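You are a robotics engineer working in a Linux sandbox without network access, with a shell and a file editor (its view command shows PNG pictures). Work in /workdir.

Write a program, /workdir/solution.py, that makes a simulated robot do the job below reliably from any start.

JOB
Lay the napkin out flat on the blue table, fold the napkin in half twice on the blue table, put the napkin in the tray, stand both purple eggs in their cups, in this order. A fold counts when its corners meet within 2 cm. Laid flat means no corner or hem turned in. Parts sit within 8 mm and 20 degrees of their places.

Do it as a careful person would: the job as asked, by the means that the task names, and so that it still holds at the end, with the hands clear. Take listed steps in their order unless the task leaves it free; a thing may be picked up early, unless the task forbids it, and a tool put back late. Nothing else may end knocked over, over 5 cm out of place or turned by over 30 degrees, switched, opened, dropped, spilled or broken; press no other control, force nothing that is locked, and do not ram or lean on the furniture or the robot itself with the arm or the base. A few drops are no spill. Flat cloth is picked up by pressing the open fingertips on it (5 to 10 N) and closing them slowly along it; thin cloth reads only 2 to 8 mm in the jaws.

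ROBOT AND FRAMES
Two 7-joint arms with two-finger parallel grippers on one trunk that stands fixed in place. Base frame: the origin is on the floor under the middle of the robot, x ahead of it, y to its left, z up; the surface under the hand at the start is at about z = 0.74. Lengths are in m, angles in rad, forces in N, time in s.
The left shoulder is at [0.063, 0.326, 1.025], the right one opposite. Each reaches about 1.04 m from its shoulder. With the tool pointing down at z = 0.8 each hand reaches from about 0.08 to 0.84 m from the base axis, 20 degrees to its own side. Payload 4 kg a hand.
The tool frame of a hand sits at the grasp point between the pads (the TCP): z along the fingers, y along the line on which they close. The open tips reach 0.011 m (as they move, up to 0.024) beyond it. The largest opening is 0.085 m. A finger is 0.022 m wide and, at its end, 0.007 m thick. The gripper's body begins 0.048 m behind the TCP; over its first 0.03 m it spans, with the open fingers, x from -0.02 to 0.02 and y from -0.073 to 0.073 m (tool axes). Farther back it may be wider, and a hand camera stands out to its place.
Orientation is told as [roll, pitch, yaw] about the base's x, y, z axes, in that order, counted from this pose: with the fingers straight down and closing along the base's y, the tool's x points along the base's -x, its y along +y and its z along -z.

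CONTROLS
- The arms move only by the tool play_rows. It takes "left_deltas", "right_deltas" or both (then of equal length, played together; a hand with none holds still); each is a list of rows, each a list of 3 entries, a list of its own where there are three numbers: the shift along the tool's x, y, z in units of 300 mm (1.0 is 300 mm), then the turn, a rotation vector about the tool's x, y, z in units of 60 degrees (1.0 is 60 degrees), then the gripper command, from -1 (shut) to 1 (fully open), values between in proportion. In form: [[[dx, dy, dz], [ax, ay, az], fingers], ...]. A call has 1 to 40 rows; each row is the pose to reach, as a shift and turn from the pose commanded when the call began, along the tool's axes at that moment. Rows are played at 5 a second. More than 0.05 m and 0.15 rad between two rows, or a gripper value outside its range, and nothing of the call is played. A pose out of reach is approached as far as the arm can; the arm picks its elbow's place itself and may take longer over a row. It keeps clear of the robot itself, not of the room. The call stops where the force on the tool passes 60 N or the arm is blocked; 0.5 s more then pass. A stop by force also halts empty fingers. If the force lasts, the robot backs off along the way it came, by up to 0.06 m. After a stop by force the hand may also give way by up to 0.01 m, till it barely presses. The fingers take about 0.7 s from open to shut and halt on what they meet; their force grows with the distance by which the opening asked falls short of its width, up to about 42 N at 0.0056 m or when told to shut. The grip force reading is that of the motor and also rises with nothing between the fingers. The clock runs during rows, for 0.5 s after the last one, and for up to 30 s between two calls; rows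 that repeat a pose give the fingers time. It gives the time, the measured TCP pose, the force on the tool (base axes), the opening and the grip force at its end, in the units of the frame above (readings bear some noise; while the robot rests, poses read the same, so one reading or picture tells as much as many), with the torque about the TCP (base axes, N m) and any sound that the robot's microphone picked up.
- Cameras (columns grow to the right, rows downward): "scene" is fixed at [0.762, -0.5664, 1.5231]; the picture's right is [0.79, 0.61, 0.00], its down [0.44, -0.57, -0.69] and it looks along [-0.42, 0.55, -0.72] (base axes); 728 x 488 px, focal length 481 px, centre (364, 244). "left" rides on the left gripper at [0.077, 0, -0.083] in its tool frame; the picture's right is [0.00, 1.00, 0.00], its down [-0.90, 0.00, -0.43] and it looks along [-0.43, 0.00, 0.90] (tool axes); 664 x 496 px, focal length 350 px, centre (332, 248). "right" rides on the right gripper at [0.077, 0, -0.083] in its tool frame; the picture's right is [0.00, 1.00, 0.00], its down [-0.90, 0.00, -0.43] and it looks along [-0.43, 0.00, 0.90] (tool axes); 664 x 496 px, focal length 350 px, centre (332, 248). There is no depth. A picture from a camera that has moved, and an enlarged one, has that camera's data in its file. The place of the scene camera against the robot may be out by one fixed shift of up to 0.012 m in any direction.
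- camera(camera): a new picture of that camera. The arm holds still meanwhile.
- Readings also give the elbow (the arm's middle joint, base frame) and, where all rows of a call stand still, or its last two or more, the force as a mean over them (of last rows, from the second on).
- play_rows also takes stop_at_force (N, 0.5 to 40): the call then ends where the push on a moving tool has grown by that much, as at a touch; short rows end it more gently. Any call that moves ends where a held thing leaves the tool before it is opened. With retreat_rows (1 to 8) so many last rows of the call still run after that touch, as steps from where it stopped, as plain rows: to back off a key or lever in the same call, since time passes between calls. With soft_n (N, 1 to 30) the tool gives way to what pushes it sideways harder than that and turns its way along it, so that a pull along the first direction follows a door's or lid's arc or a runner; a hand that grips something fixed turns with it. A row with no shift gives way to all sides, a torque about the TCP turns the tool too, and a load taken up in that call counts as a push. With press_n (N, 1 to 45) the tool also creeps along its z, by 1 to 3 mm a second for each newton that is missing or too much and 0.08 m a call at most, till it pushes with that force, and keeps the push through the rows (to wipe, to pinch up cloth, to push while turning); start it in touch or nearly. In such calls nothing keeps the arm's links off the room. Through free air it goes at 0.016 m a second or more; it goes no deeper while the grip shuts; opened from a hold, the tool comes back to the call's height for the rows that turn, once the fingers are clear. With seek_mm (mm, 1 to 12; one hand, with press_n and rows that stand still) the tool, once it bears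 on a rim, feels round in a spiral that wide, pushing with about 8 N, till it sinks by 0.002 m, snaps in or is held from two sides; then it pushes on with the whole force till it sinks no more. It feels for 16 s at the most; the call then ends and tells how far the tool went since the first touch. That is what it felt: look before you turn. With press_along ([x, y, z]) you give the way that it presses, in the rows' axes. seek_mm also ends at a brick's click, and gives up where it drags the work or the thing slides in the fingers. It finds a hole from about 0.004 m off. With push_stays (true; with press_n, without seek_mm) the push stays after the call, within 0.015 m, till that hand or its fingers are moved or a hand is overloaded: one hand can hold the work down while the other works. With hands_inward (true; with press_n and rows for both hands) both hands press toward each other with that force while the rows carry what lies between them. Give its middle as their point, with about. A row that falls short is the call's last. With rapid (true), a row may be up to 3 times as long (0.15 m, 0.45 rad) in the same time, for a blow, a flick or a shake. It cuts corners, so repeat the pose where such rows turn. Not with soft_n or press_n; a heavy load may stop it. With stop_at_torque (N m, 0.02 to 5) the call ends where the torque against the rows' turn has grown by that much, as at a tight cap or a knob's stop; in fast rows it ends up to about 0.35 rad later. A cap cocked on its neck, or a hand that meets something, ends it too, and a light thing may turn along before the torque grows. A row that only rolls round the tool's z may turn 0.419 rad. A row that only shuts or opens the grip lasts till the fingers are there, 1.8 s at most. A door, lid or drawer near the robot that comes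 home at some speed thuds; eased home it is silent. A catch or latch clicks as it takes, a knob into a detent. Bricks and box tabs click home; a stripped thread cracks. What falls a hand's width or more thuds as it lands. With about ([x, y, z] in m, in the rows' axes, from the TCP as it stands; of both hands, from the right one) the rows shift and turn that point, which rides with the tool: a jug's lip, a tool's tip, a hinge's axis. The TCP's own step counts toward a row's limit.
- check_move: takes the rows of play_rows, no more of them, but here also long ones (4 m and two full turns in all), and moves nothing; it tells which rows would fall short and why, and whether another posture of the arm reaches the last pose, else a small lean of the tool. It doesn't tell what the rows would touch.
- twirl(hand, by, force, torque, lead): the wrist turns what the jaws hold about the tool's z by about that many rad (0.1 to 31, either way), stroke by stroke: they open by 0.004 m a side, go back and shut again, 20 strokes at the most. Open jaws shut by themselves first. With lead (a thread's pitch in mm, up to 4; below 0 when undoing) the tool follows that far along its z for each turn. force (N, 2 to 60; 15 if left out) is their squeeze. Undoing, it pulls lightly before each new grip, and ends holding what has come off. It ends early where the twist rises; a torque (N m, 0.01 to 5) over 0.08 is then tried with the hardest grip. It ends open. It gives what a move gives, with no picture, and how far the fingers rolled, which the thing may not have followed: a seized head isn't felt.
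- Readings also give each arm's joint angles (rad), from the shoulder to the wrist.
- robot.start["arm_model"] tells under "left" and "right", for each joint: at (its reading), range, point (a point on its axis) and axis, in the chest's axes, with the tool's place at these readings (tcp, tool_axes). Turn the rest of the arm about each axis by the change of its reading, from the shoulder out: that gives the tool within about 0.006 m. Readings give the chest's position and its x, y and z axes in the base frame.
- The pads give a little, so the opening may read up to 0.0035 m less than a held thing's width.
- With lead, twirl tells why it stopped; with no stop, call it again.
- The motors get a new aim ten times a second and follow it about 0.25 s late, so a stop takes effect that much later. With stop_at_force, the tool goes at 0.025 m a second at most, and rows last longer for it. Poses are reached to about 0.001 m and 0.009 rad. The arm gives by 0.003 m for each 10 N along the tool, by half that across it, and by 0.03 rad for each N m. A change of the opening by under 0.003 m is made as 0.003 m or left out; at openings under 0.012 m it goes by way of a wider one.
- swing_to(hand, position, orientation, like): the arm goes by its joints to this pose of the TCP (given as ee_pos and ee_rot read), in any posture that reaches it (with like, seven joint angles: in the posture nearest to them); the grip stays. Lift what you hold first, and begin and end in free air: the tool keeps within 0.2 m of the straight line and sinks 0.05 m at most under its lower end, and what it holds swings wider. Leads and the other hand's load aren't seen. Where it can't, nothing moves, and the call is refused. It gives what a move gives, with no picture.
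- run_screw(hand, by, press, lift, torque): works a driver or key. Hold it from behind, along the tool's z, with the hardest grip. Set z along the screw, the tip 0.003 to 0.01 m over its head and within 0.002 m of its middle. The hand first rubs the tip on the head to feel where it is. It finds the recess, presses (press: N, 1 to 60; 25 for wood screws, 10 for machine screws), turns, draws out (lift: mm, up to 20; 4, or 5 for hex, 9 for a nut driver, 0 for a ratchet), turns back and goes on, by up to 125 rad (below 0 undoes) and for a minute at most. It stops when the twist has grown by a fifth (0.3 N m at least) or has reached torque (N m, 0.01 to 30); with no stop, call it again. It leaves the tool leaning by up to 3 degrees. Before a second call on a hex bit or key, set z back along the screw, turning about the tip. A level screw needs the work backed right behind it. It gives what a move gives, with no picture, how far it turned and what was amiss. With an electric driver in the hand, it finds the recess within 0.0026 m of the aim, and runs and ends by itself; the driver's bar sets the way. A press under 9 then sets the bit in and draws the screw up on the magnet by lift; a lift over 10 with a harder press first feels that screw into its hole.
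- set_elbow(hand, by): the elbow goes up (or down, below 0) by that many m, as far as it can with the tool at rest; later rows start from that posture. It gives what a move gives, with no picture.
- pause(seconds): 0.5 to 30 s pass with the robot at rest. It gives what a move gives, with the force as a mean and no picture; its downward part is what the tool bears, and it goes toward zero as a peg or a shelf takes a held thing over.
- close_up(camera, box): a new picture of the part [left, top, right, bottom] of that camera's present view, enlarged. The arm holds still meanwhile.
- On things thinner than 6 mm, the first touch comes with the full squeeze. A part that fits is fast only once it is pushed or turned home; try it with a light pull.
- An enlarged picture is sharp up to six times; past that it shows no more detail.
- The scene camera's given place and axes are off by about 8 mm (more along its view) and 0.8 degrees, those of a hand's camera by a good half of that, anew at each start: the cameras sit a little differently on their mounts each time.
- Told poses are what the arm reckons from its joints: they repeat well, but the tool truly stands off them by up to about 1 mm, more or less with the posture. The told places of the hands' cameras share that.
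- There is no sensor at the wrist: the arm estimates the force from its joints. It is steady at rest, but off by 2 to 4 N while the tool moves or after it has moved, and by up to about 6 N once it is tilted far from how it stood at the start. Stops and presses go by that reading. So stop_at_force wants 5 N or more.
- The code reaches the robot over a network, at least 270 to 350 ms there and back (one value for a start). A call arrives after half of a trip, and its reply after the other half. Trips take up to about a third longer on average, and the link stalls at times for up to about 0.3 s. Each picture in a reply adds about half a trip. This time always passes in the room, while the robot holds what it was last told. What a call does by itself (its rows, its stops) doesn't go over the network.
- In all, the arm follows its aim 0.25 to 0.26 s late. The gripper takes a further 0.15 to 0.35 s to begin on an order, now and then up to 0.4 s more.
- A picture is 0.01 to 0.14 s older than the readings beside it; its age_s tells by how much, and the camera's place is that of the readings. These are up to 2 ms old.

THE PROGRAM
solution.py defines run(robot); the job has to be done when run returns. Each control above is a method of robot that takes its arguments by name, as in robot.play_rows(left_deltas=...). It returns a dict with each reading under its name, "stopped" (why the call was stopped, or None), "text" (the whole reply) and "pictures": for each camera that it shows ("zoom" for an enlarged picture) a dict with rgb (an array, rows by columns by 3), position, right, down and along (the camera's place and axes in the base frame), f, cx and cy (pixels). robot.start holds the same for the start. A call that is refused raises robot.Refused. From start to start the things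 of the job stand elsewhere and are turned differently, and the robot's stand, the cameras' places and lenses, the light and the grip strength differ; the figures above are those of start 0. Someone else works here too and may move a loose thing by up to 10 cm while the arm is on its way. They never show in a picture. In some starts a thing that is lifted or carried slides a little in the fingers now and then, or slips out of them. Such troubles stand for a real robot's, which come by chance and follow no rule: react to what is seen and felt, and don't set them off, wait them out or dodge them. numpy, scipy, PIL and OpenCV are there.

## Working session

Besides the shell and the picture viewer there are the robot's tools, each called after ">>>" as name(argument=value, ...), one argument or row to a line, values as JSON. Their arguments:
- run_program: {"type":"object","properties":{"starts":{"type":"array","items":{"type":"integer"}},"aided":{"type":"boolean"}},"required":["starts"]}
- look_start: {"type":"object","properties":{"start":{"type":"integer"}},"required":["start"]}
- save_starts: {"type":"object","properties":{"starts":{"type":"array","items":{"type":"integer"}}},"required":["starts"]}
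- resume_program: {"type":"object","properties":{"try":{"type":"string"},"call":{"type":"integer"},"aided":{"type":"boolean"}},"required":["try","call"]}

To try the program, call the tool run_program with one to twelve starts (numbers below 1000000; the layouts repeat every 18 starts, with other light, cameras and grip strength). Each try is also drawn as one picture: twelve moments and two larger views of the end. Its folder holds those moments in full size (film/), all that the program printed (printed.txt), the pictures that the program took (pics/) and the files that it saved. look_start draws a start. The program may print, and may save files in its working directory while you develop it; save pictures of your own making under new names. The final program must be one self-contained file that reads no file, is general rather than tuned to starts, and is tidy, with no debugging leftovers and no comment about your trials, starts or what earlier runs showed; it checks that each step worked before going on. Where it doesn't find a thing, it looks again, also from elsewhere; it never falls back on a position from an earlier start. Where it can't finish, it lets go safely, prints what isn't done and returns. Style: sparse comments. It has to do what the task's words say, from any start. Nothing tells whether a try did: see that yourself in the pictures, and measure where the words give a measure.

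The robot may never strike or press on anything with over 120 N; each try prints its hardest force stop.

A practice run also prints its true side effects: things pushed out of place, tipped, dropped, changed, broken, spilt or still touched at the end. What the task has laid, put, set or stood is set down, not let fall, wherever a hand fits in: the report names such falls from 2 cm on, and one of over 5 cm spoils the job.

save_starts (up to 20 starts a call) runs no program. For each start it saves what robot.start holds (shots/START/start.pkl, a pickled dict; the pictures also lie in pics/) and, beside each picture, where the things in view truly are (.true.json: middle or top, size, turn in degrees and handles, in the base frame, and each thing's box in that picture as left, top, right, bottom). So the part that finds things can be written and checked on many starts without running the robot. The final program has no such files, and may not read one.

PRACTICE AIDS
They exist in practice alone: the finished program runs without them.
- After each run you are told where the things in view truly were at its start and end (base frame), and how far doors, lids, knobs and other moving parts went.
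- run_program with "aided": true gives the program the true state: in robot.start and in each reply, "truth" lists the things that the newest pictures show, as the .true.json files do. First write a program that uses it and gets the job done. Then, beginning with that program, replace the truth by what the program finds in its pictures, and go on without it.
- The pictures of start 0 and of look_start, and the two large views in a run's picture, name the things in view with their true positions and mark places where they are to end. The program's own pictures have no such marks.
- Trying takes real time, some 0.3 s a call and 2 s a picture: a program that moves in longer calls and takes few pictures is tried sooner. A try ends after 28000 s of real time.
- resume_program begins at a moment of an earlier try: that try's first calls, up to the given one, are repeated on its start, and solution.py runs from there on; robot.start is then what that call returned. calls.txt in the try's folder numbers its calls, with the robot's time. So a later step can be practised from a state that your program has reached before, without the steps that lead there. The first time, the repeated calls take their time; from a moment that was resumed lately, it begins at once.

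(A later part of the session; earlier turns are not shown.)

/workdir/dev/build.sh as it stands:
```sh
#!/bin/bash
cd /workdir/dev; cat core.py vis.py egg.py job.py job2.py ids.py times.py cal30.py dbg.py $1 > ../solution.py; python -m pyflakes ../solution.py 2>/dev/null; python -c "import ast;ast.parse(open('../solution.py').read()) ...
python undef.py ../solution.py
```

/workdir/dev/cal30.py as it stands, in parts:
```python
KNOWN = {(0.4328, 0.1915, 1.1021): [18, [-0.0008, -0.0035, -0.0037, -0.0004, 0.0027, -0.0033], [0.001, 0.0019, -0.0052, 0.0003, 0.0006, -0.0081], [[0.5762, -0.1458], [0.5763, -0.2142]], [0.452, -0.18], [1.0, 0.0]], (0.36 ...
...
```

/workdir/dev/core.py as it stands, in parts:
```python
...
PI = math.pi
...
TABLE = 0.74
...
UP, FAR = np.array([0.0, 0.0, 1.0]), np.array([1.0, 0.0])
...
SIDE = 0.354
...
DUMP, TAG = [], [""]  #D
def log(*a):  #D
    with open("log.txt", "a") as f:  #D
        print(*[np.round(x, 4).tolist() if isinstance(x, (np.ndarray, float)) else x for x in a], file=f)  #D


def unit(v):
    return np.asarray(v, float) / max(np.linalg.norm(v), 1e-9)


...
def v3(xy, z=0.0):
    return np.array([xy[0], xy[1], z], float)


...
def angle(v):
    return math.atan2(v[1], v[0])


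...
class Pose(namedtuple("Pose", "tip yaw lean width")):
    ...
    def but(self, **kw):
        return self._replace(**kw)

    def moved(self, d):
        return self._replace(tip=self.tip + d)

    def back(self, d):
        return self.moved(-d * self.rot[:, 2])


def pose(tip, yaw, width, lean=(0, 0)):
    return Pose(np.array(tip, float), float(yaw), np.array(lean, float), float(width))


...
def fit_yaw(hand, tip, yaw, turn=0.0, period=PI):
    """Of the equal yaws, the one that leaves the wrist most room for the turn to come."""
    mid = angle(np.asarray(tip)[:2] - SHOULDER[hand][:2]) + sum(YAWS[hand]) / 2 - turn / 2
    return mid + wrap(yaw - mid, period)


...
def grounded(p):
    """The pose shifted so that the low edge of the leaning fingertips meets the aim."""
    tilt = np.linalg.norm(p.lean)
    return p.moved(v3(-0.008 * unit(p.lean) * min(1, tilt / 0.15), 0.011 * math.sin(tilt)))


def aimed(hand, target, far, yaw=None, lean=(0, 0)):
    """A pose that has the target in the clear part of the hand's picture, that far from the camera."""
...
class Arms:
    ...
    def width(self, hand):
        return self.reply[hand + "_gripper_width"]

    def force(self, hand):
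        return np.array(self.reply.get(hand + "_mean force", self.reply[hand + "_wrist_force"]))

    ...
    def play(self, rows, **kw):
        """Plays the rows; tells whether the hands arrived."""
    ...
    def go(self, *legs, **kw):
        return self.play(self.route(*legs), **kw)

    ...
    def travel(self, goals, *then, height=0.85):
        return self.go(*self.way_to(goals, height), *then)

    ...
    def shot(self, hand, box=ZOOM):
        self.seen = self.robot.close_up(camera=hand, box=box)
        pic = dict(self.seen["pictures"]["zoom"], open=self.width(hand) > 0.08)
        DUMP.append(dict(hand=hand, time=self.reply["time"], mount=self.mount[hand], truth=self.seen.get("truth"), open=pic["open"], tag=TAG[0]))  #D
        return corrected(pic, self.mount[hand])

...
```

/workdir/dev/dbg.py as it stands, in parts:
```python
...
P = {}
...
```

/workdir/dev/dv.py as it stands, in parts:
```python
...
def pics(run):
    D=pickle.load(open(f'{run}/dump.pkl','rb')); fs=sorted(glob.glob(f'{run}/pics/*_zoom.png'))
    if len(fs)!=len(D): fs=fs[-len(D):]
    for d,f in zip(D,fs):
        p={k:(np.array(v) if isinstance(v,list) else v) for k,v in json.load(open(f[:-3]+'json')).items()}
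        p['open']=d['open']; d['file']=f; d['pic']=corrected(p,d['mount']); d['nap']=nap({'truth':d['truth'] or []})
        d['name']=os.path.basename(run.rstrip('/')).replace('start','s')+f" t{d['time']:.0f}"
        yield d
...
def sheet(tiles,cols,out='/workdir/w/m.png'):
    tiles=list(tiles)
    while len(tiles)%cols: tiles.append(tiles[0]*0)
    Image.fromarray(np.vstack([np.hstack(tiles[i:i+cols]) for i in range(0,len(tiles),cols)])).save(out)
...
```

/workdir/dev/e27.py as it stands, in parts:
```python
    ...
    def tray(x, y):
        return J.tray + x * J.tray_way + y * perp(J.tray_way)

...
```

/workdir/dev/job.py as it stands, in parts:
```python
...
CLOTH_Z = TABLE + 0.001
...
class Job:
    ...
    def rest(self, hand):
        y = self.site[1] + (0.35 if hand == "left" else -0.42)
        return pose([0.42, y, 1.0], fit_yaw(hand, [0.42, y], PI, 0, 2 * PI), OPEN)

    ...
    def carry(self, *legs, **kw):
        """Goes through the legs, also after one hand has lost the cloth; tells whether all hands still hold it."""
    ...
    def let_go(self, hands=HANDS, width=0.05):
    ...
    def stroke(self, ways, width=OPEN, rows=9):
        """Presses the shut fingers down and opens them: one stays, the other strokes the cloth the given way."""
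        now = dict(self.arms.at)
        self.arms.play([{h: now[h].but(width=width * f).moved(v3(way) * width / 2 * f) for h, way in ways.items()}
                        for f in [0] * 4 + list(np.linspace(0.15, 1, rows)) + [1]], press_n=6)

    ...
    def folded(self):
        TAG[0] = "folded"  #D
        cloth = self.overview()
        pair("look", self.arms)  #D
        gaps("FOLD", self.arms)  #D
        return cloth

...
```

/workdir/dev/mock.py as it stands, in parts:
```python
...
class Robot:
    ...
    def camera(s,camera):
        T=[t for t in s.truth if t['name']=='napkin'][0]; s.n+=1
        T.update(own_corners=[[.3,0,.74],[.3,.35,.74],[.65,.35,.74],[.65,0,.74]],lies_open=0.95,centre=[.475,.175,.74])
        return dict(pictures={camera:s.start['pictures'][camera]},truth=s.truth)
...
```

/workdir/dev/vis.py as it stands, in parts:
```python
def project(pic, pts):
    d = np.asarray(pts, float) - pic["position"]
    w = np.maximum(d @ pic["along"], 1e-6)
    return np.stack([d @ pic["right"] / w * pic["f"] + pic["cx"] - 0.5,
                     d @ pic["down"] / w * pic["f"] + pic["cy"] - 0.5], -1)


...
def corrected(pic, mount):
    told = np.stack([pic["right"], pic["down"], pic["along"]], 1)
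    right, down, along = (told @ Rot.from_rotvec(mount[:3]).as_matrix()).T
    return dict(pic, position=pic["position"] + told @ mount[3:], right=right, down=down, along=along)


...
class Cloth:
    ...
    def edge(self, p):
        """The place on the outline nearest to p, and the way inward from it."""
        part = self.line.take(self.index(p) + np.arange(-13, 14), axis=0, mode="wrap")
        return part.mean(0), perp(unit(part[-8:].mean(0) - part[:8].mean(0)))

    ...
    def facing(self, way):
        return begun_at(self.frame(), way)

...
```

```bash
cd /workdir/dev; cat fq.sh; ./fq.sh ../runs/072_start* | cut -c1-330; sed -n '/# Folding/,/def open_up/p' job_v70.py
```

```text
#!/bin/bash
for r in "$@"; do echo "== $(basename $r)"; awk '/^VARIANT/{s=1; printf "\n"; next} /^REDO/{print; s=0} /^CYCLE/{s=0; printf "%s ", $2} /^SLIDE/{printf "slide "} /!|Error|^TRAY|REJECT|DONE/{print; next} s{print}' $r/log.txt | grep -E "${F:-^w|^slide|@(carried|look)|FOLD|MEND|corner|missed|lost|!|Error|TRAY|REDO|REJECT|DONE}" | awk '!(p==$0){print} {p=$0}' | sed -E "s/ \[\]//; s/\('(l|r)[a-z]+', \[([^]]*)\], [0-9.]+, /(\1 \2 /g; s/\.0\b//g; s/'//g; s/, /,/g; s/  corner (l|r)[a-z]+/ \1/; s/ open / /" | awk '{ if ($0 ~ /^ [lr] |^FOLD|^MEND|^REDO/) printf " %s", $0; else printf "\n%s", $0 } END {print ""}' | cut -c1-250; done
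== 072_start30

w1 
== 072_start31

w-1 w1 
== 072_start32

w1 w-1    ! 69.1 stopped in row 8 (left hand): the force on the tool changed by as much as was asked; the commanded pose now lies on the rows line,as far along as the tool got
w1 w-1 
== 072_start33

w1 w-1 slide    ! 341.7 stopped in row 3 (left hand): the held thing left the tool; the commanded pose is now the measured one
   ! 378.9 stopped in row 13 (left hand): the held thing left the tool; the commanded pose is now the measured one
== 072_start34

w1 
== 072_start35

w1 w-1 w1 w1 w1 w1 
== 072_start36

w1    ! 285 left hand out of reach,approached as far as the arm can: row 12 (row 12: joint 4 at its end (1 is at the shoulder); short by 0 m and 0 rad)
   ! 419.9 left hand out of reach,approached as far as the arm can: row 10 (row 10: joint 7 at its end (1 is at the shoulder); short by 0.002 m and 0.035 rad)
== 072_start37

w1 w-1T slide    ! 363.5 left hand out of reach,approached as far as the arm can: row 4 (row 4: joint 4 at its end (1 is at the shoulder); short by 0.018 m and 0 rad)
   ! 364.5 left hand out of reach,approached as far as the arm can: row 1 (row 1: joint 4 at its end (1 is at the shoulder); short by 0.01 m and 0 rad)
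   ! 417.2 left hand out of reach,approached as far as the arm can: row 8 (row 8: joint 4 at its end (1 is at the shoulder); short by 0.017 m and 0 rad)
   ! 418.2 left hand out of reach,approached as far as the arm can: row 1 (row 1: joint 4 at its end (1 is at the shoulder); short by 0.029 m and 0 rad)
   ! 425.1 left hand out of reach,approached as far as the arm can: row 13 (row 13: joint 4 at its end (1 is at the shoulder); short by 0.002 m and 0 rad)
== 072_start38

w1 w-1T slide 
== 072_start39

w1 slide 
== 072_start40

w1 w-1 w1T 
== 072_start41

w1    ! 262.1 left hand out of reach,approached as far as the arm can: row 2 (row 2: joint 4 at its end (1 is at the shoulder); short by 0.01 m and 0.017 rad)
   ! 263.1 left hand out of reach,approached as far as the arm can: row 1 (row 1: joint 4 at its end (1 is at the shoulder); short by 0.036 m and 0.017 rad)
   ! 399 left hand out of reach,approached as far as the arm can: row 3 (row 3: joint 4 at its end (1 is at the shoulder); short by 0 m and 0 rad)
   ! 404.5 left hand out of reach,approached as far as the arm can: row 6 (row 6: joint 4,7 at its end (1 is at the shoulder); short by 0.001 m and 0 rad)
    # Folding

    def flip(self, starts, goals, least):
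        """Takes the hem at the starts over to the goals on the opposite hem; tells whether it got there."""
        A = self.arms
        along = unit(sum(goals.values()) - sum(starts.values()))
        bite = VAR.get("bite", 0.038)
        grips = {h: grip_at(h, p, along, (-0.005, bite)) for h, p in starts.items()}

        def over(t, z, more=0.0, width=0.0):
            shifts = {h: along * ((bite + 0.005) / 2 + more) + (goals[h] - starts[h] - (2 * bite - 0.008) * along) * t for h in starts}
            return {h: reachable(h, g.pose.moved(v3(shifts[h], z - 0.001)).but(width=width)) for h, g in grips.items()}

        tilted = {h: g._replace(pose=g.pose.but(lean=g.pose.lean - 0.05 * along)) for h, g in grips.items()}
        if not (self.pinch(tilted, [(0, 0, 1)], least) and self.carry((over(0.08, 0.04), 0.025), (over(0.2, 0.08), 0.025), (over(0.2, 0.08), 1, 2))
                and all(A.width(h) > least[h] for h in starts)):
            log("  missed", [A.width(h) for h in starts])  #D
            A.go((over(0, 0.004), 0.015))
            self.stroke({h: -along for h in starts}, 0.06)
            self.let_go(starts)
            return False
        arc = [(over(t, z), 0.025) for t, z in ((0.3, 0.095), (0.5, 0.11), (0.75, 0.085), (0.9, 0.045))]
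        if not self.carry(*arc, (over(1, 0.01), 0.015)):
            self.let_go(starts)
            return False
        pair("carried", A, True)  #D
        if VAR["wipe"]:
            # The rear finger pushes over the hem that stood in the jaws.
            A.go((over(1, 0.01, 0, 0.022), 1, 1), (over(1, 0.009, 0, 0.022), 1, 3), (over(1, 0.008, bite + 0.003, 0.022), 0.007))
            pair("opened", A, True)  #D
            A.go((over(1, 0.008, bite - 0.009, 0.022), 0.007))
            A.play([{h: A.at[h] for h in starts}] * 5, press_n=6)
            self.let_go(starts, 0)
        else:
            A.play([{h: A.at[h].but(width=OPEN) for h in starts}] * 3)
            pair("opened", A, True)  #D
            self.sweep({h: on_table(h, pose(v3(goals[h] - along * 0.06, TABLE + 0.004), g.pose.yaw, 0)) for h, g in grips.items()}, along, 0.1)
        pair("swept", A, True)  #D
        return True

    def press_down(self, corners, inward, z):
        """Slides the shut fingers out over the corners, just above them, and presses them down."""
        A = self.arms

        def at(within, up):
            return {h: on_table(h, pose(v3(p + inward[h] * within, TABLE + z + up), fit_yaw(h, p, angle(inward[h]) + PI / 2), 0)) for h, p in corners.items()}

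        A.travel(at(0.08, 0.035), (at(0.07, 0.003), 0.012), (at(0.02, 0), 0.008), height=0.79)
        A.play([{h: A.at[h] for h in corners}] * 5, press_n=6)
        A.go({h: A.at[h].back(0.05) for h in corners})
        pair("pressed", A, True)  #D

    def fold_once(self, square):
        """Turns the far half over onto the near half."""
        f = begun_at(square, FAR)
        hem = unit(f[1] - f[0])
        mark(self.arms, f[3], unit(f[3] - f[0]), [(f[0], f[3]), (f[1], f[2])])  #D
        inset = min((0.06, 0.045, 0.03), key=lambda d: max(awkward(grip_at("right", f[0] + d * hem, -FAR).pose), 0.4))
        starts, goals = ({"left": p - 0.06 * hem, "right": q + inset * hem} for p, q in (f[1::-1], f[2:]))
        if self.flip(starts, goals, dict.fromkeys(HANDS, HELD)):
            self.press_down({"left": f[2], "right": f[3]}, {"left": unit(f[0] - f[2]), "right": unit(f[1] - f[3])}, 0.008)

    def fold_twice(self, f, within):
        """Turns the right end of the doubled napkin over onto its left end, held that far within the open side."""
        self.arms.travel({"right": self.rest("right")})
        across = unit(f[0] + f[1] - f[2] - f[3])
        mark(self.arms, f[2], unit(f[2] - f[3]), None)  #D
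        if self.flip({"left": f[3] + within * across}, {"left": f[2] + within * across}, {"left": 0.0022}):
            self.press_down({"left": f[2]}, {"left": unit(across + unit(f[3] - f[2]))}, 0.012)

    def folded(self):
        """Looks how often the napkin is folded with its corners meeting; gives that, or None, and its frame from the first crease on."""
        TAG[0] = "folded"  #D
        cloth = self.overview()
        gaps("FOLD", self.arms)  #D
        return cloth.folds(FAR), cloth

    def open_up(self, cloth):
```

```bash
cd /workdir/runs; for r in 06[4-8]_start*; do if grep -q "widths" $r/log.txt; then echo "== $r"; grep -E -B1 -A8 "widths" $r/log.txt | grep -E "widths|@(lifted|carried|pressed)|FOLD" | cut -c1-150; fi; done | head -150
```

```text
== 067_start31
  widths [0.0053, 0.0032]
  @lifted [[-285,-17,73],[-252,-28,95],[-3,-4,7],[-5,-9,1]] 290 283 [0.0053, 0.0032]
  @carried [[-50,-5,9],[-15,-21,18],[6,-4,3],[3,-9,1]] 56 55 [0.0056, 0.0036]
  @pressed [[-7,1,16],[-15,-13,3],[0,-2,2],[-3,-8,1]] 21 18 []
FOLD 546.0 open 0.27 gap 21
== 067_start32
  widths [0.0043, 0.0032]
  @lifted [[-266,-19,76],[-11,-20,1],[-9,0,2],[-276,-12,79]] 278 267 [0.0043, 0.0032]
  @carried [[-29,-11,10],[-13,-20,1],[-12,-1,1],[-38,-5,13]] 31 29 [0.0049, 0.0032]
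  @pressed [[-42,6,15],[-9,-17,1],[-11,3,1],[8,2,16]] 51 51 []
FOLD 471.5 open 0.27 gap 51
== 067_start34
  widths [0.0034, 0.0023]
  @lifted [[-293,-23,71],[-4,-4,1],[-4,0,1],[-291,-20,81]] 299 290 [0.0034, 0.0023]
  @carried [[-54,-6,6],[-3,-4,1],[-2,1,1],[-54,-10,17]] 55 53 [0.0034, 0.0023]
  @pressed [[-9,-2,10],[-7,-3,1],[-6,1,1],[0,-5,5]] 10 9 []
FOLD 626.6 open 0.26 gap 10
== 067_start40
  widths [0.0028, 0.002]
  @lifted [[-271,-9,78],[-265,-26,68],[-5,-5,1],[-12,-1,3]] 277 266 [0.0028, 0.002]
  @carried [[-36,-2,16],[-32,-19,6],[-4,-5,1],[-7,-3,2]] 35 32 [0.0028, 0.002]
  @pressed [[50,12,1],[54,-13,15],[16,-7,1],[12,-3,1]] 45 43 []
FOLD 942.6 open 0.29 gap 45
== 067_start41
  widths [0.0052, 0.0022]
  @lifted [[-292,-28,78],[-3,-22,1],[0,-3,2],[-259,-26,97]] 303 293 [0.0052, 0.0022]
  @carried [[-50,-18,9],[1,-22,1],[2,-2,1],[-25,-19,36]] 56 55 [0.0056, 0.0022]
  @pressed [[4,-16,8],[2,-25,1],[5,-5,1],[7,-5,1]] 21 21 []
FOLD 316.9 open 0.26 gap 21
```

```bash
cd /workdir/runs; for r in 072_start*; do echo "== $r $(grep -E 'FOLD' $r/log.txt | head -3 | awk '{printf "%s%s ", $6,$7}') $(grep TRIAL $r/log.txt | head -8 | awk '{printf "%s:v%s:%d ", $3,$4,$6*10000}')"; done; grep -n SLANT ../dev/core_v68.py
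```

```text
== 072_start30 [49,49] [8,12] [8,12]  R0.055:v3:25 R0.12:v4:25 L0.055:v5:65 L0.12:v6:15 N-0.1:v7:21 N-0.035:v0:15 N0.035:v1:21 N0.1:v2:32 
== 072_start31 [31,36] [27,31] [27,31]  R0.055:v6:19 R0.12:v7:19 L0.055:v0:23 L0.12:v1:19 N-0.1:v2:28 N-0.035:v3:28 N0.035:v4:19 N0.1:v5:28 
== 072_start32 [16,17] [8,16] [8,16]  R0.055:v1:23 R0.12:v2:27 L0.055:v3:23 L0.12:v4:16 N-0.1:v5:27 N-0.035:v6:16 N0.035:v7:16 N0.1:v0:23 
== 072_start33 [44,56] [1,15] [1,15]  R0.055:v4:28 R0.12:v5:31 L0.055:v6:55 L0.12:v7:23 N-0.1:v0:31 N-0.035:v1:17 N0.035:v2:0 N0.1:v3:31 
== 072_start34 [36,50] [14,15] [14,15]  R0.055:v7:15 R0.12:v0:15 L0.055:v1:19 L0.12:v2:27 N-0.1:v3:30 N-0.035:v4:15 N0.035:v5:23 N0.1:v6:19 
== 072_start35 [11,24] [4,9] [4,9]  R0.055:v2:30 R0.12:v3:44 L0.055:v4:30 L0.12:v5:111 N-0.1:v6:19 N-0.035:v7:15 N0.035:v0:30 N0.1:v1:15 
== 072_start36 [16,19] [12,16] [12,16]  R0.055:v5:43 R0.12:v6:23 L0.055:v7:19 L0.12:v0:92 N-0.1:v1:16 N-0.035:v2:79 N0.035:v3:28 N0.1:v4:16 
== 072_start37 [5,22] [6,11] [6,11]  R0.055:v0:28 R0.12:v1:80 L0.055:v2:36 L0.12:v3:28 N-0.1:v4:23 N-0.035:v5:23 N0.035:v6:28 N0.1:v7:0 
== 072_start38 [13,15] [13,15] [9,33]  R0.055:v3:27 R0.12:v4:27 L0.055:v5:27 L0.12:v6:17 N-0.1:v7:20 N-0.035:v0:17 N0.035:v1:17 N0.1:v2:23 
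== 072_start39 [45,50] [7,19] [7,19]  R0.055:v6:20 R0.12:v7:0 L0.055:v0:47 L0.12:v1:20 N-0.1:v2:23 N-0.035:v3:23 N0.035:v4:20 N0.1:v5:16 
== 072_start40 [9,21] [9,11] [9,11]  R0.055:v1:20 R0.12:v2:32 L0.055:v3:47 L0.12:v4:20 N-0.1:v5:20 N-0.035:v6:20 N0.035:v7:47 N0.1:v0:32 
== 072_start41 [16,32] [9,18] [9,18]  R0.055:v4:37 R0.12:v5:37 L0.055:v6:33 L0.12:v7:30 N-0.1:v0:22 N-0.035:v1:15 N0.035:v2:22 N0.1:v3:0 
```

```bash
cd /workdir/runs; ls -d 06* 05[6-9]* | awk -F_ '{print $1}' | uniq -c | tr '\n' ' '; for r in 05[5-9]_start* 06[0-9]_start* 070*; do if grep -q "@lifted" $r/log.txt; then echo "== $r $(grep -E "@(lifted|pressed|swept)|FOLD" $r/log.txt | sed -E 's/\[\[.*\]\]//' | tr -s ' \n' ' ' | cut -c1-260)"; fi; done; grep -n "SLANT *=" ../dev/*v68.py
```

```text
      1 056      12 057       1 058       1 059       1 060       1 061       1 062       1 063       1 064       1 065       1 066      12 067      12 068      12 069 == 057_start18 FOLD 188.9 open 0.51 gap [5, 6] @lifted 301 288 [0.0072, 0.004] @swept 12 8 [] @pressed 12 8 [] FOLD 230.6 open 0.27 gap 12 FOLD 265.7 open 0.27 gap 14 
== 057_start20 FOLD 192.3 open 0.51 gap [6, 6] @lifted 303 292 [0.0036, 0.005] @swept 10 8 [] @pressed 10 8 [] FOLD 234.6 open 0.27 gap 10 
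== 057_start22 FOLD 227.5 open 0.51 gap [5, 7] @lifted 294 283 [0.0039, 0.0045] @swept 19 12 [] @pressed 17 10 [] FOLD 270.9 open 0.27 gap 17 FOLD 296.6 open 0.27 gap 16 FOLD 325.3 open 0.26 gap 16 FOLD 355.8 open 0.27 gap 18 
== 057_start23 FOLD 170.5 open 0.47 gap [42, 259] FOLD 611.8 open 0.51 gap [3, 14] @lifted 273 260 [0.0023, 0.0031] @swept 14 9 [] @pressed 14 10 [] FOLD 655.3 open 0.26 gap 14 
== 057_start25 FOLD 196.4 open 0.51 gap [2, 5] @lifted 291 281 [0.0036, 0.0032] @swept 16 6 [] @pressed 13 5 [] FOLD 240.2 open 0.26 gap 13 FOLD 281.6 open 0.26 gap 14 
== 057_start27 FOLD 201.1 open 0.51 gap [4, 7] @lifted 297 289 [0.0056, 0.0033] @swept 10 8 [] @pressed 9 7 [] FOLD 244.4 open 0.27 gap 9 
== 057_start28 FOLD 194.8 open 0.51 gap [5, 7] @lifted 301 291 [0.0065, 0.0053] @swept 16 12 [] @pressed 15 12 [] FOLD 235.4 open 0.27 gap 15 FOLD 267.5 open 0.27 gap 16 
== 057_start29 FOLD 226.7 open 0.51 gap [6, 15] @lifted 306 298 [0.0038, 0.0046] @swept 16 9 [] @pressed 13 9 [] FOLD 268.6 open 0.27 gap 13 FOLD 302.2 open 0.27 gap 15 FOLD 331.2 open 0.27 gap 16 FOLD 654.2 open 0.49 gap [9, 18] FOLD 682.1 open 0.48 gap [9, 16] @lifted 307 
== 067_start31 FOLD 306.6 open 0.27 gap 316 FOLD 504.3 open 0.5 gap [8, 19] @lifted 290 283 [0.0053, 0.0032] @swept 38 23 [] @pressed 21 18 [] FOLD 546.0 open 0.27 gap 21 
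== 067_start32 FOLD 237.3 open 0.9 gap [306, 324] FOLD 408.5 open 0.5 gap [9, 18] FOLD 428.5 open 0.49 gap [9, 18] @lifted 278 267 [0.0043, 0.0032] @swept 51 51 [] @pressed 51 51 [] FOLD 471.5 open 0.27 gap 51 
== 067_start34 FOLD 210.4 open 0.51 gap [12, 18] FOLD 417.1 open 0.51 gap [12, 37] FOLD 584.2 open 0.51 gap [3, 5] @lifted 299 290 [0.0034, 0.0023] @swept 11 8 [] @pressed 10 9 [] FOLD 626.6 open 0.26 gap 10 
== 067_start40 FOLD 246.6 open 0.51 gap [5, 6] FOLD 454.8 open 0.3 gap 311 FOLD 721.2 open 0.49 gap [12, 78] FOLD 875.2 open 0.51 gap [5, 6] FOLD 895.5 open 0.5 gap [5, 7] @lifted 277 266 [0.0028, 0.002] @swept 45 43 [] @pressed 45 43 [] FOLD 942.6 open 0.29 gap 45 
== 067_start41 FOLD 273.8 open 0.51 gap [9, 20] @lifted 303 293 [0.0052, 0.0022] @swept 22 22 [] @pressed 21 21 [] FOLD 316.9 open 0.26 gap 21 
== 069_start30  @lifted [-266,4,77] [-259,-3,76] B [0,0,0] [0,0,0] [0.0021, 0.0021] @swept [1,5,7] [-3,-3,13] B [-3,1,0] [44,-1,0] [] @pressed [3,3,5] [-3,-3,13] B [-3,1,0] [44,-1,0] [0.0, 0.0] FOLD 243.1 open 0.51 gap [7, 14] @lifted [-258,-18,100] [-294,-21,69] B [0,0,0] [
== 069_start31  @lifted [-262,8,77] [-260,-1,75] B [-2,-1,0] [0,0,0] [0.0019, 0.0019] @swept [-41,-4,17] [-14,-11,18] B [-1,-1,0] [1,0,0] [] @pressed [-34,-7,15] [-9,-9,13] B [0,0,0] [1,-1,0] [0.0, 0.0] FOLD 258.3 open 0.53 gap [18, 38] @lifted [-235,-12,90] [-285,-16,87] B 
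== 069_start32  @lifted [-258,8,79] [-254,-6,70] B [0,1,0] [-2,2,0] [0.0019, 0.0024] @swept [-5,7,2] [28,-13,3] B [5,0,-7] [5,2,-7] [] @pressed [6,0,0] [28,-13,3] B [5,0,-7] [5,2,-8] [0.0, 0.0] FOLD 261.7 open 0.51 gap [6, 31] FOLD 287.3 open 0.48 gap [6, 24] 
== 069_start34  @lifted [-257,-6,78] [-258,-13,75] B [0,0,0] [0,0,0] [0.0019, 0.0076] @swept [7,3,1] [-12,-12,15] B [28,3,0] [4,3,0] [] @pressed [7,3,1] [-7,-8,9] B [28,3,0] [4,3,0] [0.0, 0.0] FOLD 155.2 open 0.5 gap [8, 14] @lifted [-304,-41,62] [-307,-54,45] B [2,0,0] [2,0
== 069_start35  @lifted [-251,1,83] [-254,1,77] B [1,-2,-1] [0,-1,1] [0.0019, 0.0015] @swept [-28,1,-6] [-23,2,-3] B [4,-4,0] [1,0,-2] [] @pressed [-29,1,-6] [-23,2,-1] B [5,-3,0] [1,0,-6] [0.0, 0.0] FOLD 297.2 open 0.54 gap [23, 30] @lifted [-289,-36,35] [-286,-14,93] B [0,
== 069_start36  @lifted [-256,-1,75] [-266,-4,75] B [0,0,0] [-1,1,0] [0.0019, 0.0019] @swept [0,3,10] [-6,-2,11] B [-4,-2,0] [-1,3,0] [] @pressed [1,3,10] [-6,-2,10] B [-4,-2,0] [0,3,0] [0.0, 0.0] FOLD 250.4 open 0.5 gap [10, 12] @lifted [-256,-30,100] [-290,-23,70] B [0,0,0
== 069_start37  @lifted [-257,2,83] [-253,-4,75] B [0,0,0] [0,0,0] [0.0016, 0.002] @swept [-113,2,3] [-5,-27,-2] B [-2,0,-1] [0,0,-1] [] @pressed [-113,2,3] [-6,-25,-1] B [-2,0,-1] [1,-1,-2] [0.0, 0.0] FOLD 238.5 open 0.52 gap [26, 113] FOLD 262.0 open 0.52 gap [21, 112] 
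== 069_start38  @lifted [-249,10,83] [-264,-2,75] B [-6,-3,0] [-1,0,0] [0.002, 0.002] @swept [31,15,1] [5,-10,75] B [6,-2,0] [40,-3,0] [] @pressed [31,15,1] [10,5,8] B [6,-2,0] [40,-3,0] [0.0, 0.0] FOLD 152.8 open 0.51 gap [13, 35] @lifted [-294,-3,76] [-276,-26,72] B [-1,-1
== 069_start39  @lifted [-256,0,73] [-260,-5,77] B [0,0,0] [0,0,0] [0.0016, 0.0016] @swept [-3,4,4] [-12,-6,15] B [5,2,0] [0,2,0] [] @pressed [-3,4,4] [-5,-3,10] B [5,2,0] [0,2,0] [0.0, 0.0] FOLD 219.6 open 0.5 gap [6, 12] @lifted [-285,-20,95] [-301,-39,66] B [0,0,0] [0,0,0
== 069_start40  @lifted [-254,0,91] [-247,0,54] B [0,-3,0] [-1,-2,1] [0.0016, 0.0076] @swept [-13,0,3] [-5,-7,7] B [-4,-3,0] [0,2,-2] [] @pressed [-13,0,3] [-4,-6,7] B [-4,-3,0] [0,2,-4] [0.0, 0.0] FOLD 274.5 open 0.51 gap [10, 13] FOLD 296.1 open 0.51 gap [11, 13] 
== 069_start41  @lifted [-261,3,84] [-261,2,86] B [0,0,0] [-1,0,0] [0.0015, 0.0015] @swept [-34,2,-7] [-27,4,6] B [0,0,0] [0,0,0] [] @pressed [-31,2,-8] [-27,4,5] B [0,1,1] [0,0,0] [0.0, 0.0] FOLD 224.2 open 0.54 gap [28, 32] @lifted [-260,-14,116] [-310,-42,-1] B [-5,-2,0] 
../dev/job_v68.py:15:SLANT = 1.0
```

```bash
cd /workdir/dev; cat ids.py | cut -c1-300; cat dv.py | head -60; grep -n -E "FOLD|TRIAL" ../runs/072_start34/log.txt | head -5;  grep -n -E "FOLD|TRIAL" ../runs/072_start30/log.txt | head -5; sed -n 40,75p ../runs/072_start30/calls.txt | cut -c1-120
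```

```text
IDS = {0.4801: 0, 0.4424: 1, 0.5073: 2, 0.5342: 3, 0.4969: 4, 0.4972: 5, 0.4214: 6, 0.4389: 7, 0.5307: 8, 0.4503: 9, 0.4653: 10, 0.4111: 11, 0.504: 12, 0.476: 13, 0.4333: 14, 0.5033: 15, 0.448: 16, 0.5254: 17}
MOUNTS = {16: [[-0.0023, 0.0028, -0.0056, 0.0017, -0.0, 0.0003], [-0.0009, 0.0122, -0.0006, -0.0002, -0.0009, -0.004], [0.5248, -0.2465], [0.5248, -0.3147]], 9: [[-0.0007, 0.003, 0.0081, -0.0008, 0.0048, -0.004], [-0.0009, -0.0013, -0.0076, -0.0028, -0.0, -0.0014], [0.5249, -0.0452], [0.5249, -0.113
TRAYS = [(.452,-.18),(.452,-.23),(.402,-.23),(.552,-.13),(.502,-.23),(.452,-.13),(.502,-.23),(.502,-.23),(.502,-.28),(.402,-.08),(.402,-.13),(.502,-.18),(.402,-.18),(.502,-.18),(.402,-.23),(.552,-.08),(.402,-.28),(.552,-.23)]


def quick(J, sid, swing=True):
    A = J.arms
    if sid not in MOUNTS:
        return J.survey()
    m = MOUNTS[sid]
    A.mount, J.cups = {"left": np.array(m[0]), "right": np.array(m[1])}, np.array(m[2:])
    J.tray, J.tray_way, J.edge = np.array(TRAYS[sid]), np.array([1.0, 0]), TRAYS[sid][0] - 0.195
    J.site = np.array([max(J.edge + 0.04, 0.31) + SIDE / 2, J.tray[1] + 0.38])
    if swing:
        A.swing("right", pose([0.45, -0.28, 1.02], PI, OPEN))
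        A.swing("left", pose([0.45, 0.26, 1.02], PI, OPEN))
import pickle, json, glob, os, sys
from PIL import Image
_d=os.path.dirname(os.path.abspath(__file__))
exec(open(_d+'/core.py').read()); exec(open(_d+'/vis.py').read())
def pics(run):
    D=pickle.load(open(f'{run}/dump.pkl','rb')); fs=sorted(glob.glob(f'{run}/pics/*_zoom.png'))
    if len(fs)!=len(D): fs=fs[-len(D):]
    for d,f in zip(D,fs):
        p={k:(np.array(v) if isinstance(v,list) else v) for k,v in json.load(open(f[:-3]+'json')).items()}
        p['open']=d['open']; d['file']=f; d['pic']=corrected(p,d['mount']); d['nap']=nap({'truth':d['truth'] or []})
        d['name']=os.path.basename(run.rstrip('/')).replace('start','s')+f" t{d['time']:.0f}"
        yield d
def rgb(d):
    d['pic']['rgb']=np.array(Image.open(d['file']).convert('RGB')); return d['pic']
def tile(d,span,px,centre=None,marks=True):
    pic=rgb(d); T=d['nap']
    c=np.array(centre if centre is not None else T['centre'][:2] if T else onto(pic,[332,248],TABLE))
    pl=Plan(pic,c-span/2,c+span/2+span/px,0.741,span/px); im=np.ascontiguousarray(pl.rgb[:px,:px][::-1,::-1].clip(0,255).astype('u1'))
    if T and marks:
        for j,q in enumerate(T['own_corners']):
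            rc=(np.array(q[:2])-pl.lo)/pl.res; P=(int(px-1-rc[1]),int(px-1-rc[0]))
            cv2.circle(im,P,2,(255,0,0),-1); cv2.putText(im,f"{j}",(P[0]+3,P[1]),0,0.4,(255,0,0),1)
    cv2.putText(im,d['name']+(f" {T['lies_open']}" if T else '')+' '+d['tag'],(2,11),0,0.4,(255,255,255),1)
    return im
def sheet(tiles,cols,out='/workdir/w/m.png'):
    tiles=list(tiles)
    while len(tiles)%cols: tiles.append(tiles[0]*0)
    Image.fromarray(np.vstack([np.hstack(tiles[i:i+cols]) for i in range(0,len(tiles),cols)])).save(out)
def high(d): return d['pic']['position'][2]>1.2 and d['time']>73
if __name__=='__main__':
    cols,span,px=int(sys.argv[1]),float(sys.argv[2]),int(sys.argv[3]); cond=sys.argv[4]
    sheet([tile(d,span,px) for r in sys.argv[5:] for d in pics(r) if eval(cond,globals(),dict(d=d,t=d['time'],tag=d['tag']))][:60],cols)
20:FOLD 129.7 open 0.5 gap [36, 50]
27:FOLD 161.9 open 0.5 gap [14, 15]
30:FOLD 163.8 open 0.5 gap [14, 15]
31:TRIAL 0 R0.055 7 0.0015 0.0015
32:TRIAL 0 R0.12 0 0.0015 0.0015
20:FOLD 131.7 open 0.5 gap [49, 49]
27:FOLD 163.6 open 0.5 gap [8, 12]
30:FOLD 165.5 open 0.5 gap [8, 12]
31:TRIAL 0 R0.055 3 0.0025 0.0025
32:TRIAL 0 R0.12 4 0.0025 0.0025
40 124.7 s close_up
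41 128.1 s play_rows
42 131.7 s play_rows
43 132.1 s close_up
44 136.6 s play_rows
45 139.2 s play_rows
46 143.7 s play_rows
47 145.8 s play_rows
48 146.2 s close_up
49 150.7 s play_rows
50 154.2 s play_rows
51 156.1 s play_rows
52 157.4 s play_rows
53 161.8 s play_rows
54 163.6 s play_rows
55 164.0 s close_up
56 165.5 s play_rows
57 165.8 s close_up
58 170.1 s play_rows
59 174.7 s play_rows
60 176.6 s play_rows
61 178.3 s play_rows
62 182.0 s play_rows
63 184.2 s play_rows
64 185.9 s play_rows
65 190.1 s play_rows
66 192.0 s play_rows
67 193.7 s play_rows
68 197.3 s play_rows
69 199.6 s play_rows
70 202.5 s play_rows
71 206.2 s play_rows
72 208.0 s play_rows
73 209.7 s play_rows
74 213.4 s play_rows
75 215.7 s play_rows
```

```bash
cd /workdir/dev; tail -14 ids.py | tail -8 | cut -c1-200; cut -c1-400 cal30.py | tail -13; cat times.py | cut -c1-200; cat m9.py
```

```text
        return J.survey()
    m = MOUNTS[sid]
    A.mount, J.cups = {"left": np.array(m[0]), "right": np.array(m[1])}, np.array(m[2:])
    J.tray, J.tray_way, J.edge = np.array(TRAYS[sid]), np.array([1.0, 0]), TRAYS[sid][0] - 0.195
    J.site = np.array([max(J.edge + 0.04, 0.31) + SIDE / 2, J.tray[1] + 0.38])
    if swing:
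        A.swing("right", pose([0.45, -0.28, 1.02], PI, OPEN))
        A.swing("left", pose([0.45, 0.26, 1.02], PI, OPEN))

KNOWN = {(0.4328, 0.1915, 1.1021): [18, [-0.0008, -0.0035, -0.0037, -0.0004, 0.0027, -0.0033], [0.001, 0.0019, -0.0052, 0.0003, 0.0006, -0.0081], [[0.5762, -0.1458], [0.5763, -0.2142]], [0.452, -0.18], [1.0, 0.0]], (0.3679, 0.1152, 1.1663): [19, [-0.0023, -0.0061, -0.0041, 0.002, 0.0024, 0.001], [0.0077, 0.004, 0.0004, 0.003, -0.0005, 0.0044], [[0.5757, -0.1965], [0.5757, -0.2648]], [0.452, -0.231


def known(robot):
    J = Job(robot); A = J.arms
    sid, l, r, J.cups, J.tray, J.tray_way = map(np.array, KNOWN[min(KNOWN, key=lambda k: dist(k, robot.start["pictures"]["left"]["position"]))])
    A.mount, J.edge = {"left": l, "right": r}, J.tray[0] - 0.195
    log("calib 0", l, r, J.cups); log("tray", J.tray, J.tray_way); log("start", sid)
    J.site = np.array([max(J.edge + 0.04, 0.31) + SIDE / 2, J.tray[1] + 0.38])
    A.swing("right", pose([0.45, -0.28, 1.02], PI, OPEN))
    A.swing("left", pose([0.45, 0.26, 1.02], PI, OPEN))
    return J, A, int(sid)
CAL = {133.3: [[-0.0008, -0.002, -0.009, 0.0014, -0.0048, 0.0113], [-0.0051, 0.0027, 0.0038, -0.0032, 0.0027, -0.0043], [[0.5742, -0.0964], [0.5743, -0.1649]], [0.45, -0.131], [1.0, 0.0]], 156.3: [[-0


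def main(robot):
    J, A, sid = known(robot)
    VAR.update(limit=520, accept=1, inset=(0.045, 0.055)[sid % 2], tilt=(0.035, 0.065), within=(0.055, 0.07, 0.045))
    J.into_tray()
```

```bash
cd /workdir/dev; cat >> cal30.py <<'E'


def known_as(robot, sid):
    J = Job(robot); A = J.arms
    _, l, r, J.cups, J.tray, J.tray_way = map(np.array, next(v for v in KNOWN.values() if v[0] == sid))
    A.mount, J.edge = {"left": l, "right": r}, J.tray[0] - 0.195
    J.site = np.array([max(J.edge + 0.04, 0.31) + SIDE / 2, J.tray[1] + 0.38])
    return J, A
E
cat > e32.py <<'E'


def film(A, tag, p):
    TAG[0] = tag
    pic = A.robot.camera(camera="right")["pictures"]["right"] if "uv" not in P else None
    if pic:
        P["uv"] = project(corrected(pic, A.mount["right"]), v3(p, TABLE + 0.012))
    u, v = P["uv"]
    A.shot("right", [int(u - 95), int(v - 70), int(u + 95), int(v + 70)])


def trial(J, h, point, inward, v, name):
    A = J.arms
    P.clear()
    w0, inner = v["bite"] + 0.005, point + inward * v["bite"]
    yaw = fit_yaw(h, point, angle(inward) - PI / 2)

    def at(w, z=CLOTH_Z):
        tilt = min(v["rise"] / (w + 0.007), 0.2) if "rise" in v else v["tilt"]
        p = grounded(pose(v3(inner - inward * w / 2, z), yaw, w))
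        return p.but(lean=p.lean - tilt * inward)

    mid = point + inward * 0.018
    A.travel({h: at(w0).back(0.04)}, ({h: at(w0).back(0.005)}, 0.03), height=0.78)
    A.travel({"right": aimed("right", v3(mid, TABLE), 0.21, fit_yaw("right", mid, PI + 0.0, 0, 2 * PI) , lean=(0.62, -0.5))})
    ws = [w0] * 4 + list(np.linspace(w0, 0.015, round(w0 / 0.006) - 1)) + [0] * 3
    for part in (ws[:4], ws[4:7], ws[7:10], ws[10:]):
        dz = A.at[h].tip[2] - at(A.at[h].width).tip[2]
        A.play([{h: at(w).moved(dz * UP)} for w in part], press_n=v.get("press", 7))
        log("  step", name, A.width(h), A.at[h].tip, A.at[h].lean, A.force(h), A.reply[h + "_moment"])
        film(A, f"{name} {A.width(h)}", mid)
    up = at(0)
    J.carry(({h: up.moved(v3(inward * 0.01, 0.025))}, 0.025), ({h: up.moved(v3(inward * 0.01, 0.025))}, 1, 2))
    film(A, f"{name} up {A.width(h)}", mid)
    A.go(({h: up.moved(0.004 * UP).but(lean=np.zeros(2))}, 0.015))
    J.stroke({h: -inward}, 0.06)
    J.let_go([h])
    A.travel({"right": J.rest("right")})


def main(robot):
    J, A = known_as(robot, 30)
    for d, v in ((0.035, dict(bite=0.038, tilt=0.05)), (0.085, dict(bite=0.046, rise=0.0046)), (0.135, dict(bite=0.038, tilt=0.05, press=25))):
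        cloth = J.folded()
        f = cloth.facing(FAR)
        across, hem = unit(f[0] + f[1] - f[2] - f[3]), unit(f[2] - f[3])
        trial(J, "left", cloth.edge(f[3] + d * across)[0], hem, v, str(d))
E
./build.sh e32.py; python mk.py 30 "pass" 2>&1 | tail -3
```

```text
undefined: {}
    s.start=pickle.load(open(f'/workdir/shots/{n}/start.pkl','rb')); s.r=dict(s.start,stopped=None,text='')
                        ~~~~^^^^^^^^^^^^^^^^^^^^^^^^^^^^^^^^^^^^^^
FileNotFoundError: [Errno 2] No such file or directory: '/workdir/shots/30/start.pkl'
```

>>> resume_program(
  try="072_start30",
  call=55,
  aided=true,
)

```text
start 30: the program ran to its end; ended at 264 s after 59 calls; force stops 3, the hardest at 63 N; side effects: none; picture: runs/073_start30/film.png
truly, at the start (base frame, m): napkin middle [0.517, 0.199, 0.758], its own corners [[0.492, 0.151, 0.741], [0.405, 0.19, 0.751], [0.485, 0.29, 0.74], [0.679, 0.183, 0.741]], 30% lying open; blue table top [0.547, 0.298, 0.74], turned 90.0 degrees; breakfast tray top [0.402, -0.18, 0.745], turned -90.0 degrees; purple egg middle [0.627, -0.377, 0.761], turned 65.0 degrees; purple egg middle [0.32, -0.406, 0.761], turned -14.0 degrees; double egg cup middle [0.525, -0.18, 0.76], turned 90.0 degrees; tray middle [0.402, -0.18, 0.75], turned -90.0 degrees; drying stand middle [0.437, -0.365, 0.747], turned -180.0 degrees; green iced cake middle [0.367, 0.5, 0.752], turned -175.0 degrees; pink cake box right back ear middle [0.488, 0.592, 0.741], turned to 0.0 degrees (shut 90.0, open 0.0); pink cake box right side middle [0.4, 0.592, 0.741], turned to 0.0 degrees (shut 90.0, open 0.0); pink cake box right lid wing middle [0.574, 0.602, 0.741], turned to 0.0 degrees (shut 90.0, open 0.0)
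truly, at the end (base frame, m): napkin middle [0.391, 0.092, 0.744], its own corners [[0.316, -0.074, 0.741], [0.33, 0.267, 0.741], [0.326, 0.261, 0.744], [0.312, -0.077, 0.741]], 44% lying open; blue table top [0.547, 0.298, 0.74], turned 90.0 degrees; breakfast tray top [0.396, -0.202, 0.745], turned -90.0 degrees; purple egg middle [0.627, -0.377, 0.761], turned 65.0 degrees; purple egg middle [0.32, -0.406, 0.761], turned -14.0 degrees; tray middle [0.396, -0.202, 0.75], turned -90.0 degrees; double egg cup middle [0.519, -0.201, 0.76], turned 90.0 degrees; drying stand middle [0.437, -0.365, 0.747], turned -180.0 degrees
truly, parts that move: pink cake box right back ear turns from 90 (shut) to 0 (open) degrees: 0 at the start, 0 to 0 on the way, 0 at the end; pink cake box right side turns from 90 (shut) to 0 (open) degrees: 0 at the start, 0 to 0 on the way, 0 at the end; pink cake box right lid wing turns from 90 (shut) to 0 (open) degrees: 0 at the start, 0 to 0 on the way, 0 at the end; pink cake box right front ear turns from 90 (shut) to 0 (open) degrees: -0 at the start, -0 to -0 on the way, -0 at the end; pink cake box lid turns from 90 (shut) to 0 (open) degrees: -0 at the start, -0 to -0 on the way, -0 at the end; pink cake box lid flap turns from 90 (shut) to 0 (open) degrees: 0 at the start, 0 to 0 on the way, 0 at the end; pink cake box inner wall turns from 90 (shut) to 0 (open) degrees: 0 at the start, 0 to 0 on the way, 0 at the end
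```

```bash
cd /workdir/dev; grep -vE "^(overview|  corner)" ../runs/073_start30/log.txt | cut -c1-200; cat > strip_pics.py <<'E'
from dv import *
cols,w=int(sys.argv[1]),int(sys.argv[2]); T=[]
for r in sys.argv[4:]:
    for d in pics(r):
        tag=d['tag']
        if eval(sys.argv[3]):
            im=np.array(Image.open(d['file']).convert('RGB')); im=cv2.resize(im,(w,w*3//4),interpolation=cv2.INTER_AREA)
            cv2.putText(im,tag,(2,12),0,0.45,(255,0,0),1); T.append(im)
sheet(T,cols)
E
python strip_pics.py 5 380 "tag!='folded'" ../runs/073_start30
```

```text
FOLD 165.3 open 0.5 gap [8, 12]
  step 0.035 0.0456 [0.3318, 0.0317, 0.7383] [0.0232, -0.0096] [-5.44, 25.25, 9.12] [-1.96, 0.87, 1.23]
  step 0.035 0.034 [0.3351, 0.0243, 0.7391] [0.009, 0.003] [-6.1, 26.6, 4.7] [-4.39, 1.21, 2.04]
  step 0.035 0.0163 [0.3375, 0.0327, 0.7408] [0.003, -0.0451] [-9.0, 39.5, 22.1] [-3.89, 1.54, 2.34]
  step 0.035 0.0084 [0.338, 0.0344, 0.7411] [0.0028, -0.0521] [-5.96, 33.5, 10.97] [-3.88, 1.4, 2.27]
   ! 192.2 stopped in row 6 (right hand): the force on the tool passed its limit at 60 N (the readings are from after the stop) (hand on the other arm); the commanded pose is now the measured one
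FOLD 198.6 open 0.49 gap [8, 9]
   ! 205.8 stopped in row 8 (right hand): the force on the tool passed its limit at 60 N (the readings are from after the stop) (hand on the other arm); the commanded pose is now the measured one
  step 0.085 0.0511 [0.3914, 0.0166, 0.7391] [0.1017, -0.0233] [-0.68, 1.27, 6.43] [-0.39, 0.14, 0.06]
  step 0.085 0.0401 [0.397, 0.0206, 0.739] [0.0432, -0.0674] [9.3, 10.9, 8.9] [-1.29, 1.71, 1.18]
  step 0.085 0.0228 [0.3961, 0.0275, 0.74] [0.0314, -0.1294] [16.8, 18.8, 12.8] [-2.6, 2.84, 1.98]
  step 0.085 0.0029 [0.3954, 0.0352, 0.7425] [0.0171, -0.1804] [23.48, 21.98, 17.19] [-3.03, 3.49, 2.78]
   ! 227.5 stopped in row 6 (left hand): the held thing left the tool; the commanded pose is now the measured one
FOLD 235.8 open 0.48 gap [8, 9]
  step 0.135 0.0553 [0.4184, -0.01, 0.726] [0.0986, -0.0149] [3.07, 20.67, 6.84] [-1.21, 3.47, 1.1]
  step 0.135 0.0572 [0.425, -0.0171, 0.7241] [0.0305, 0.0128] [19.2, 40.0, 23.2] [-3.39, 5.62, 1.84]
   ! 249.5 stopped in row 2 (left hand): the force on the tool passed its limit at 63 N (the readings are from after the stop) (hand on the other arm); the commanded pose is now the measured one
  step 0.135 0.0503 [0.4238, -0.0232, 0.7289] [0.008, 0.0206] [0.6, 4.7, 9.7] [-0.57, 1.1, 0.23]
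  step 0.135 0.05 [0.4241, -0.0063, 0.7288] [-0.0015, -0.049] [5.4, -3.33, 20.6] [-0.07, 1.19, 0.27]
```

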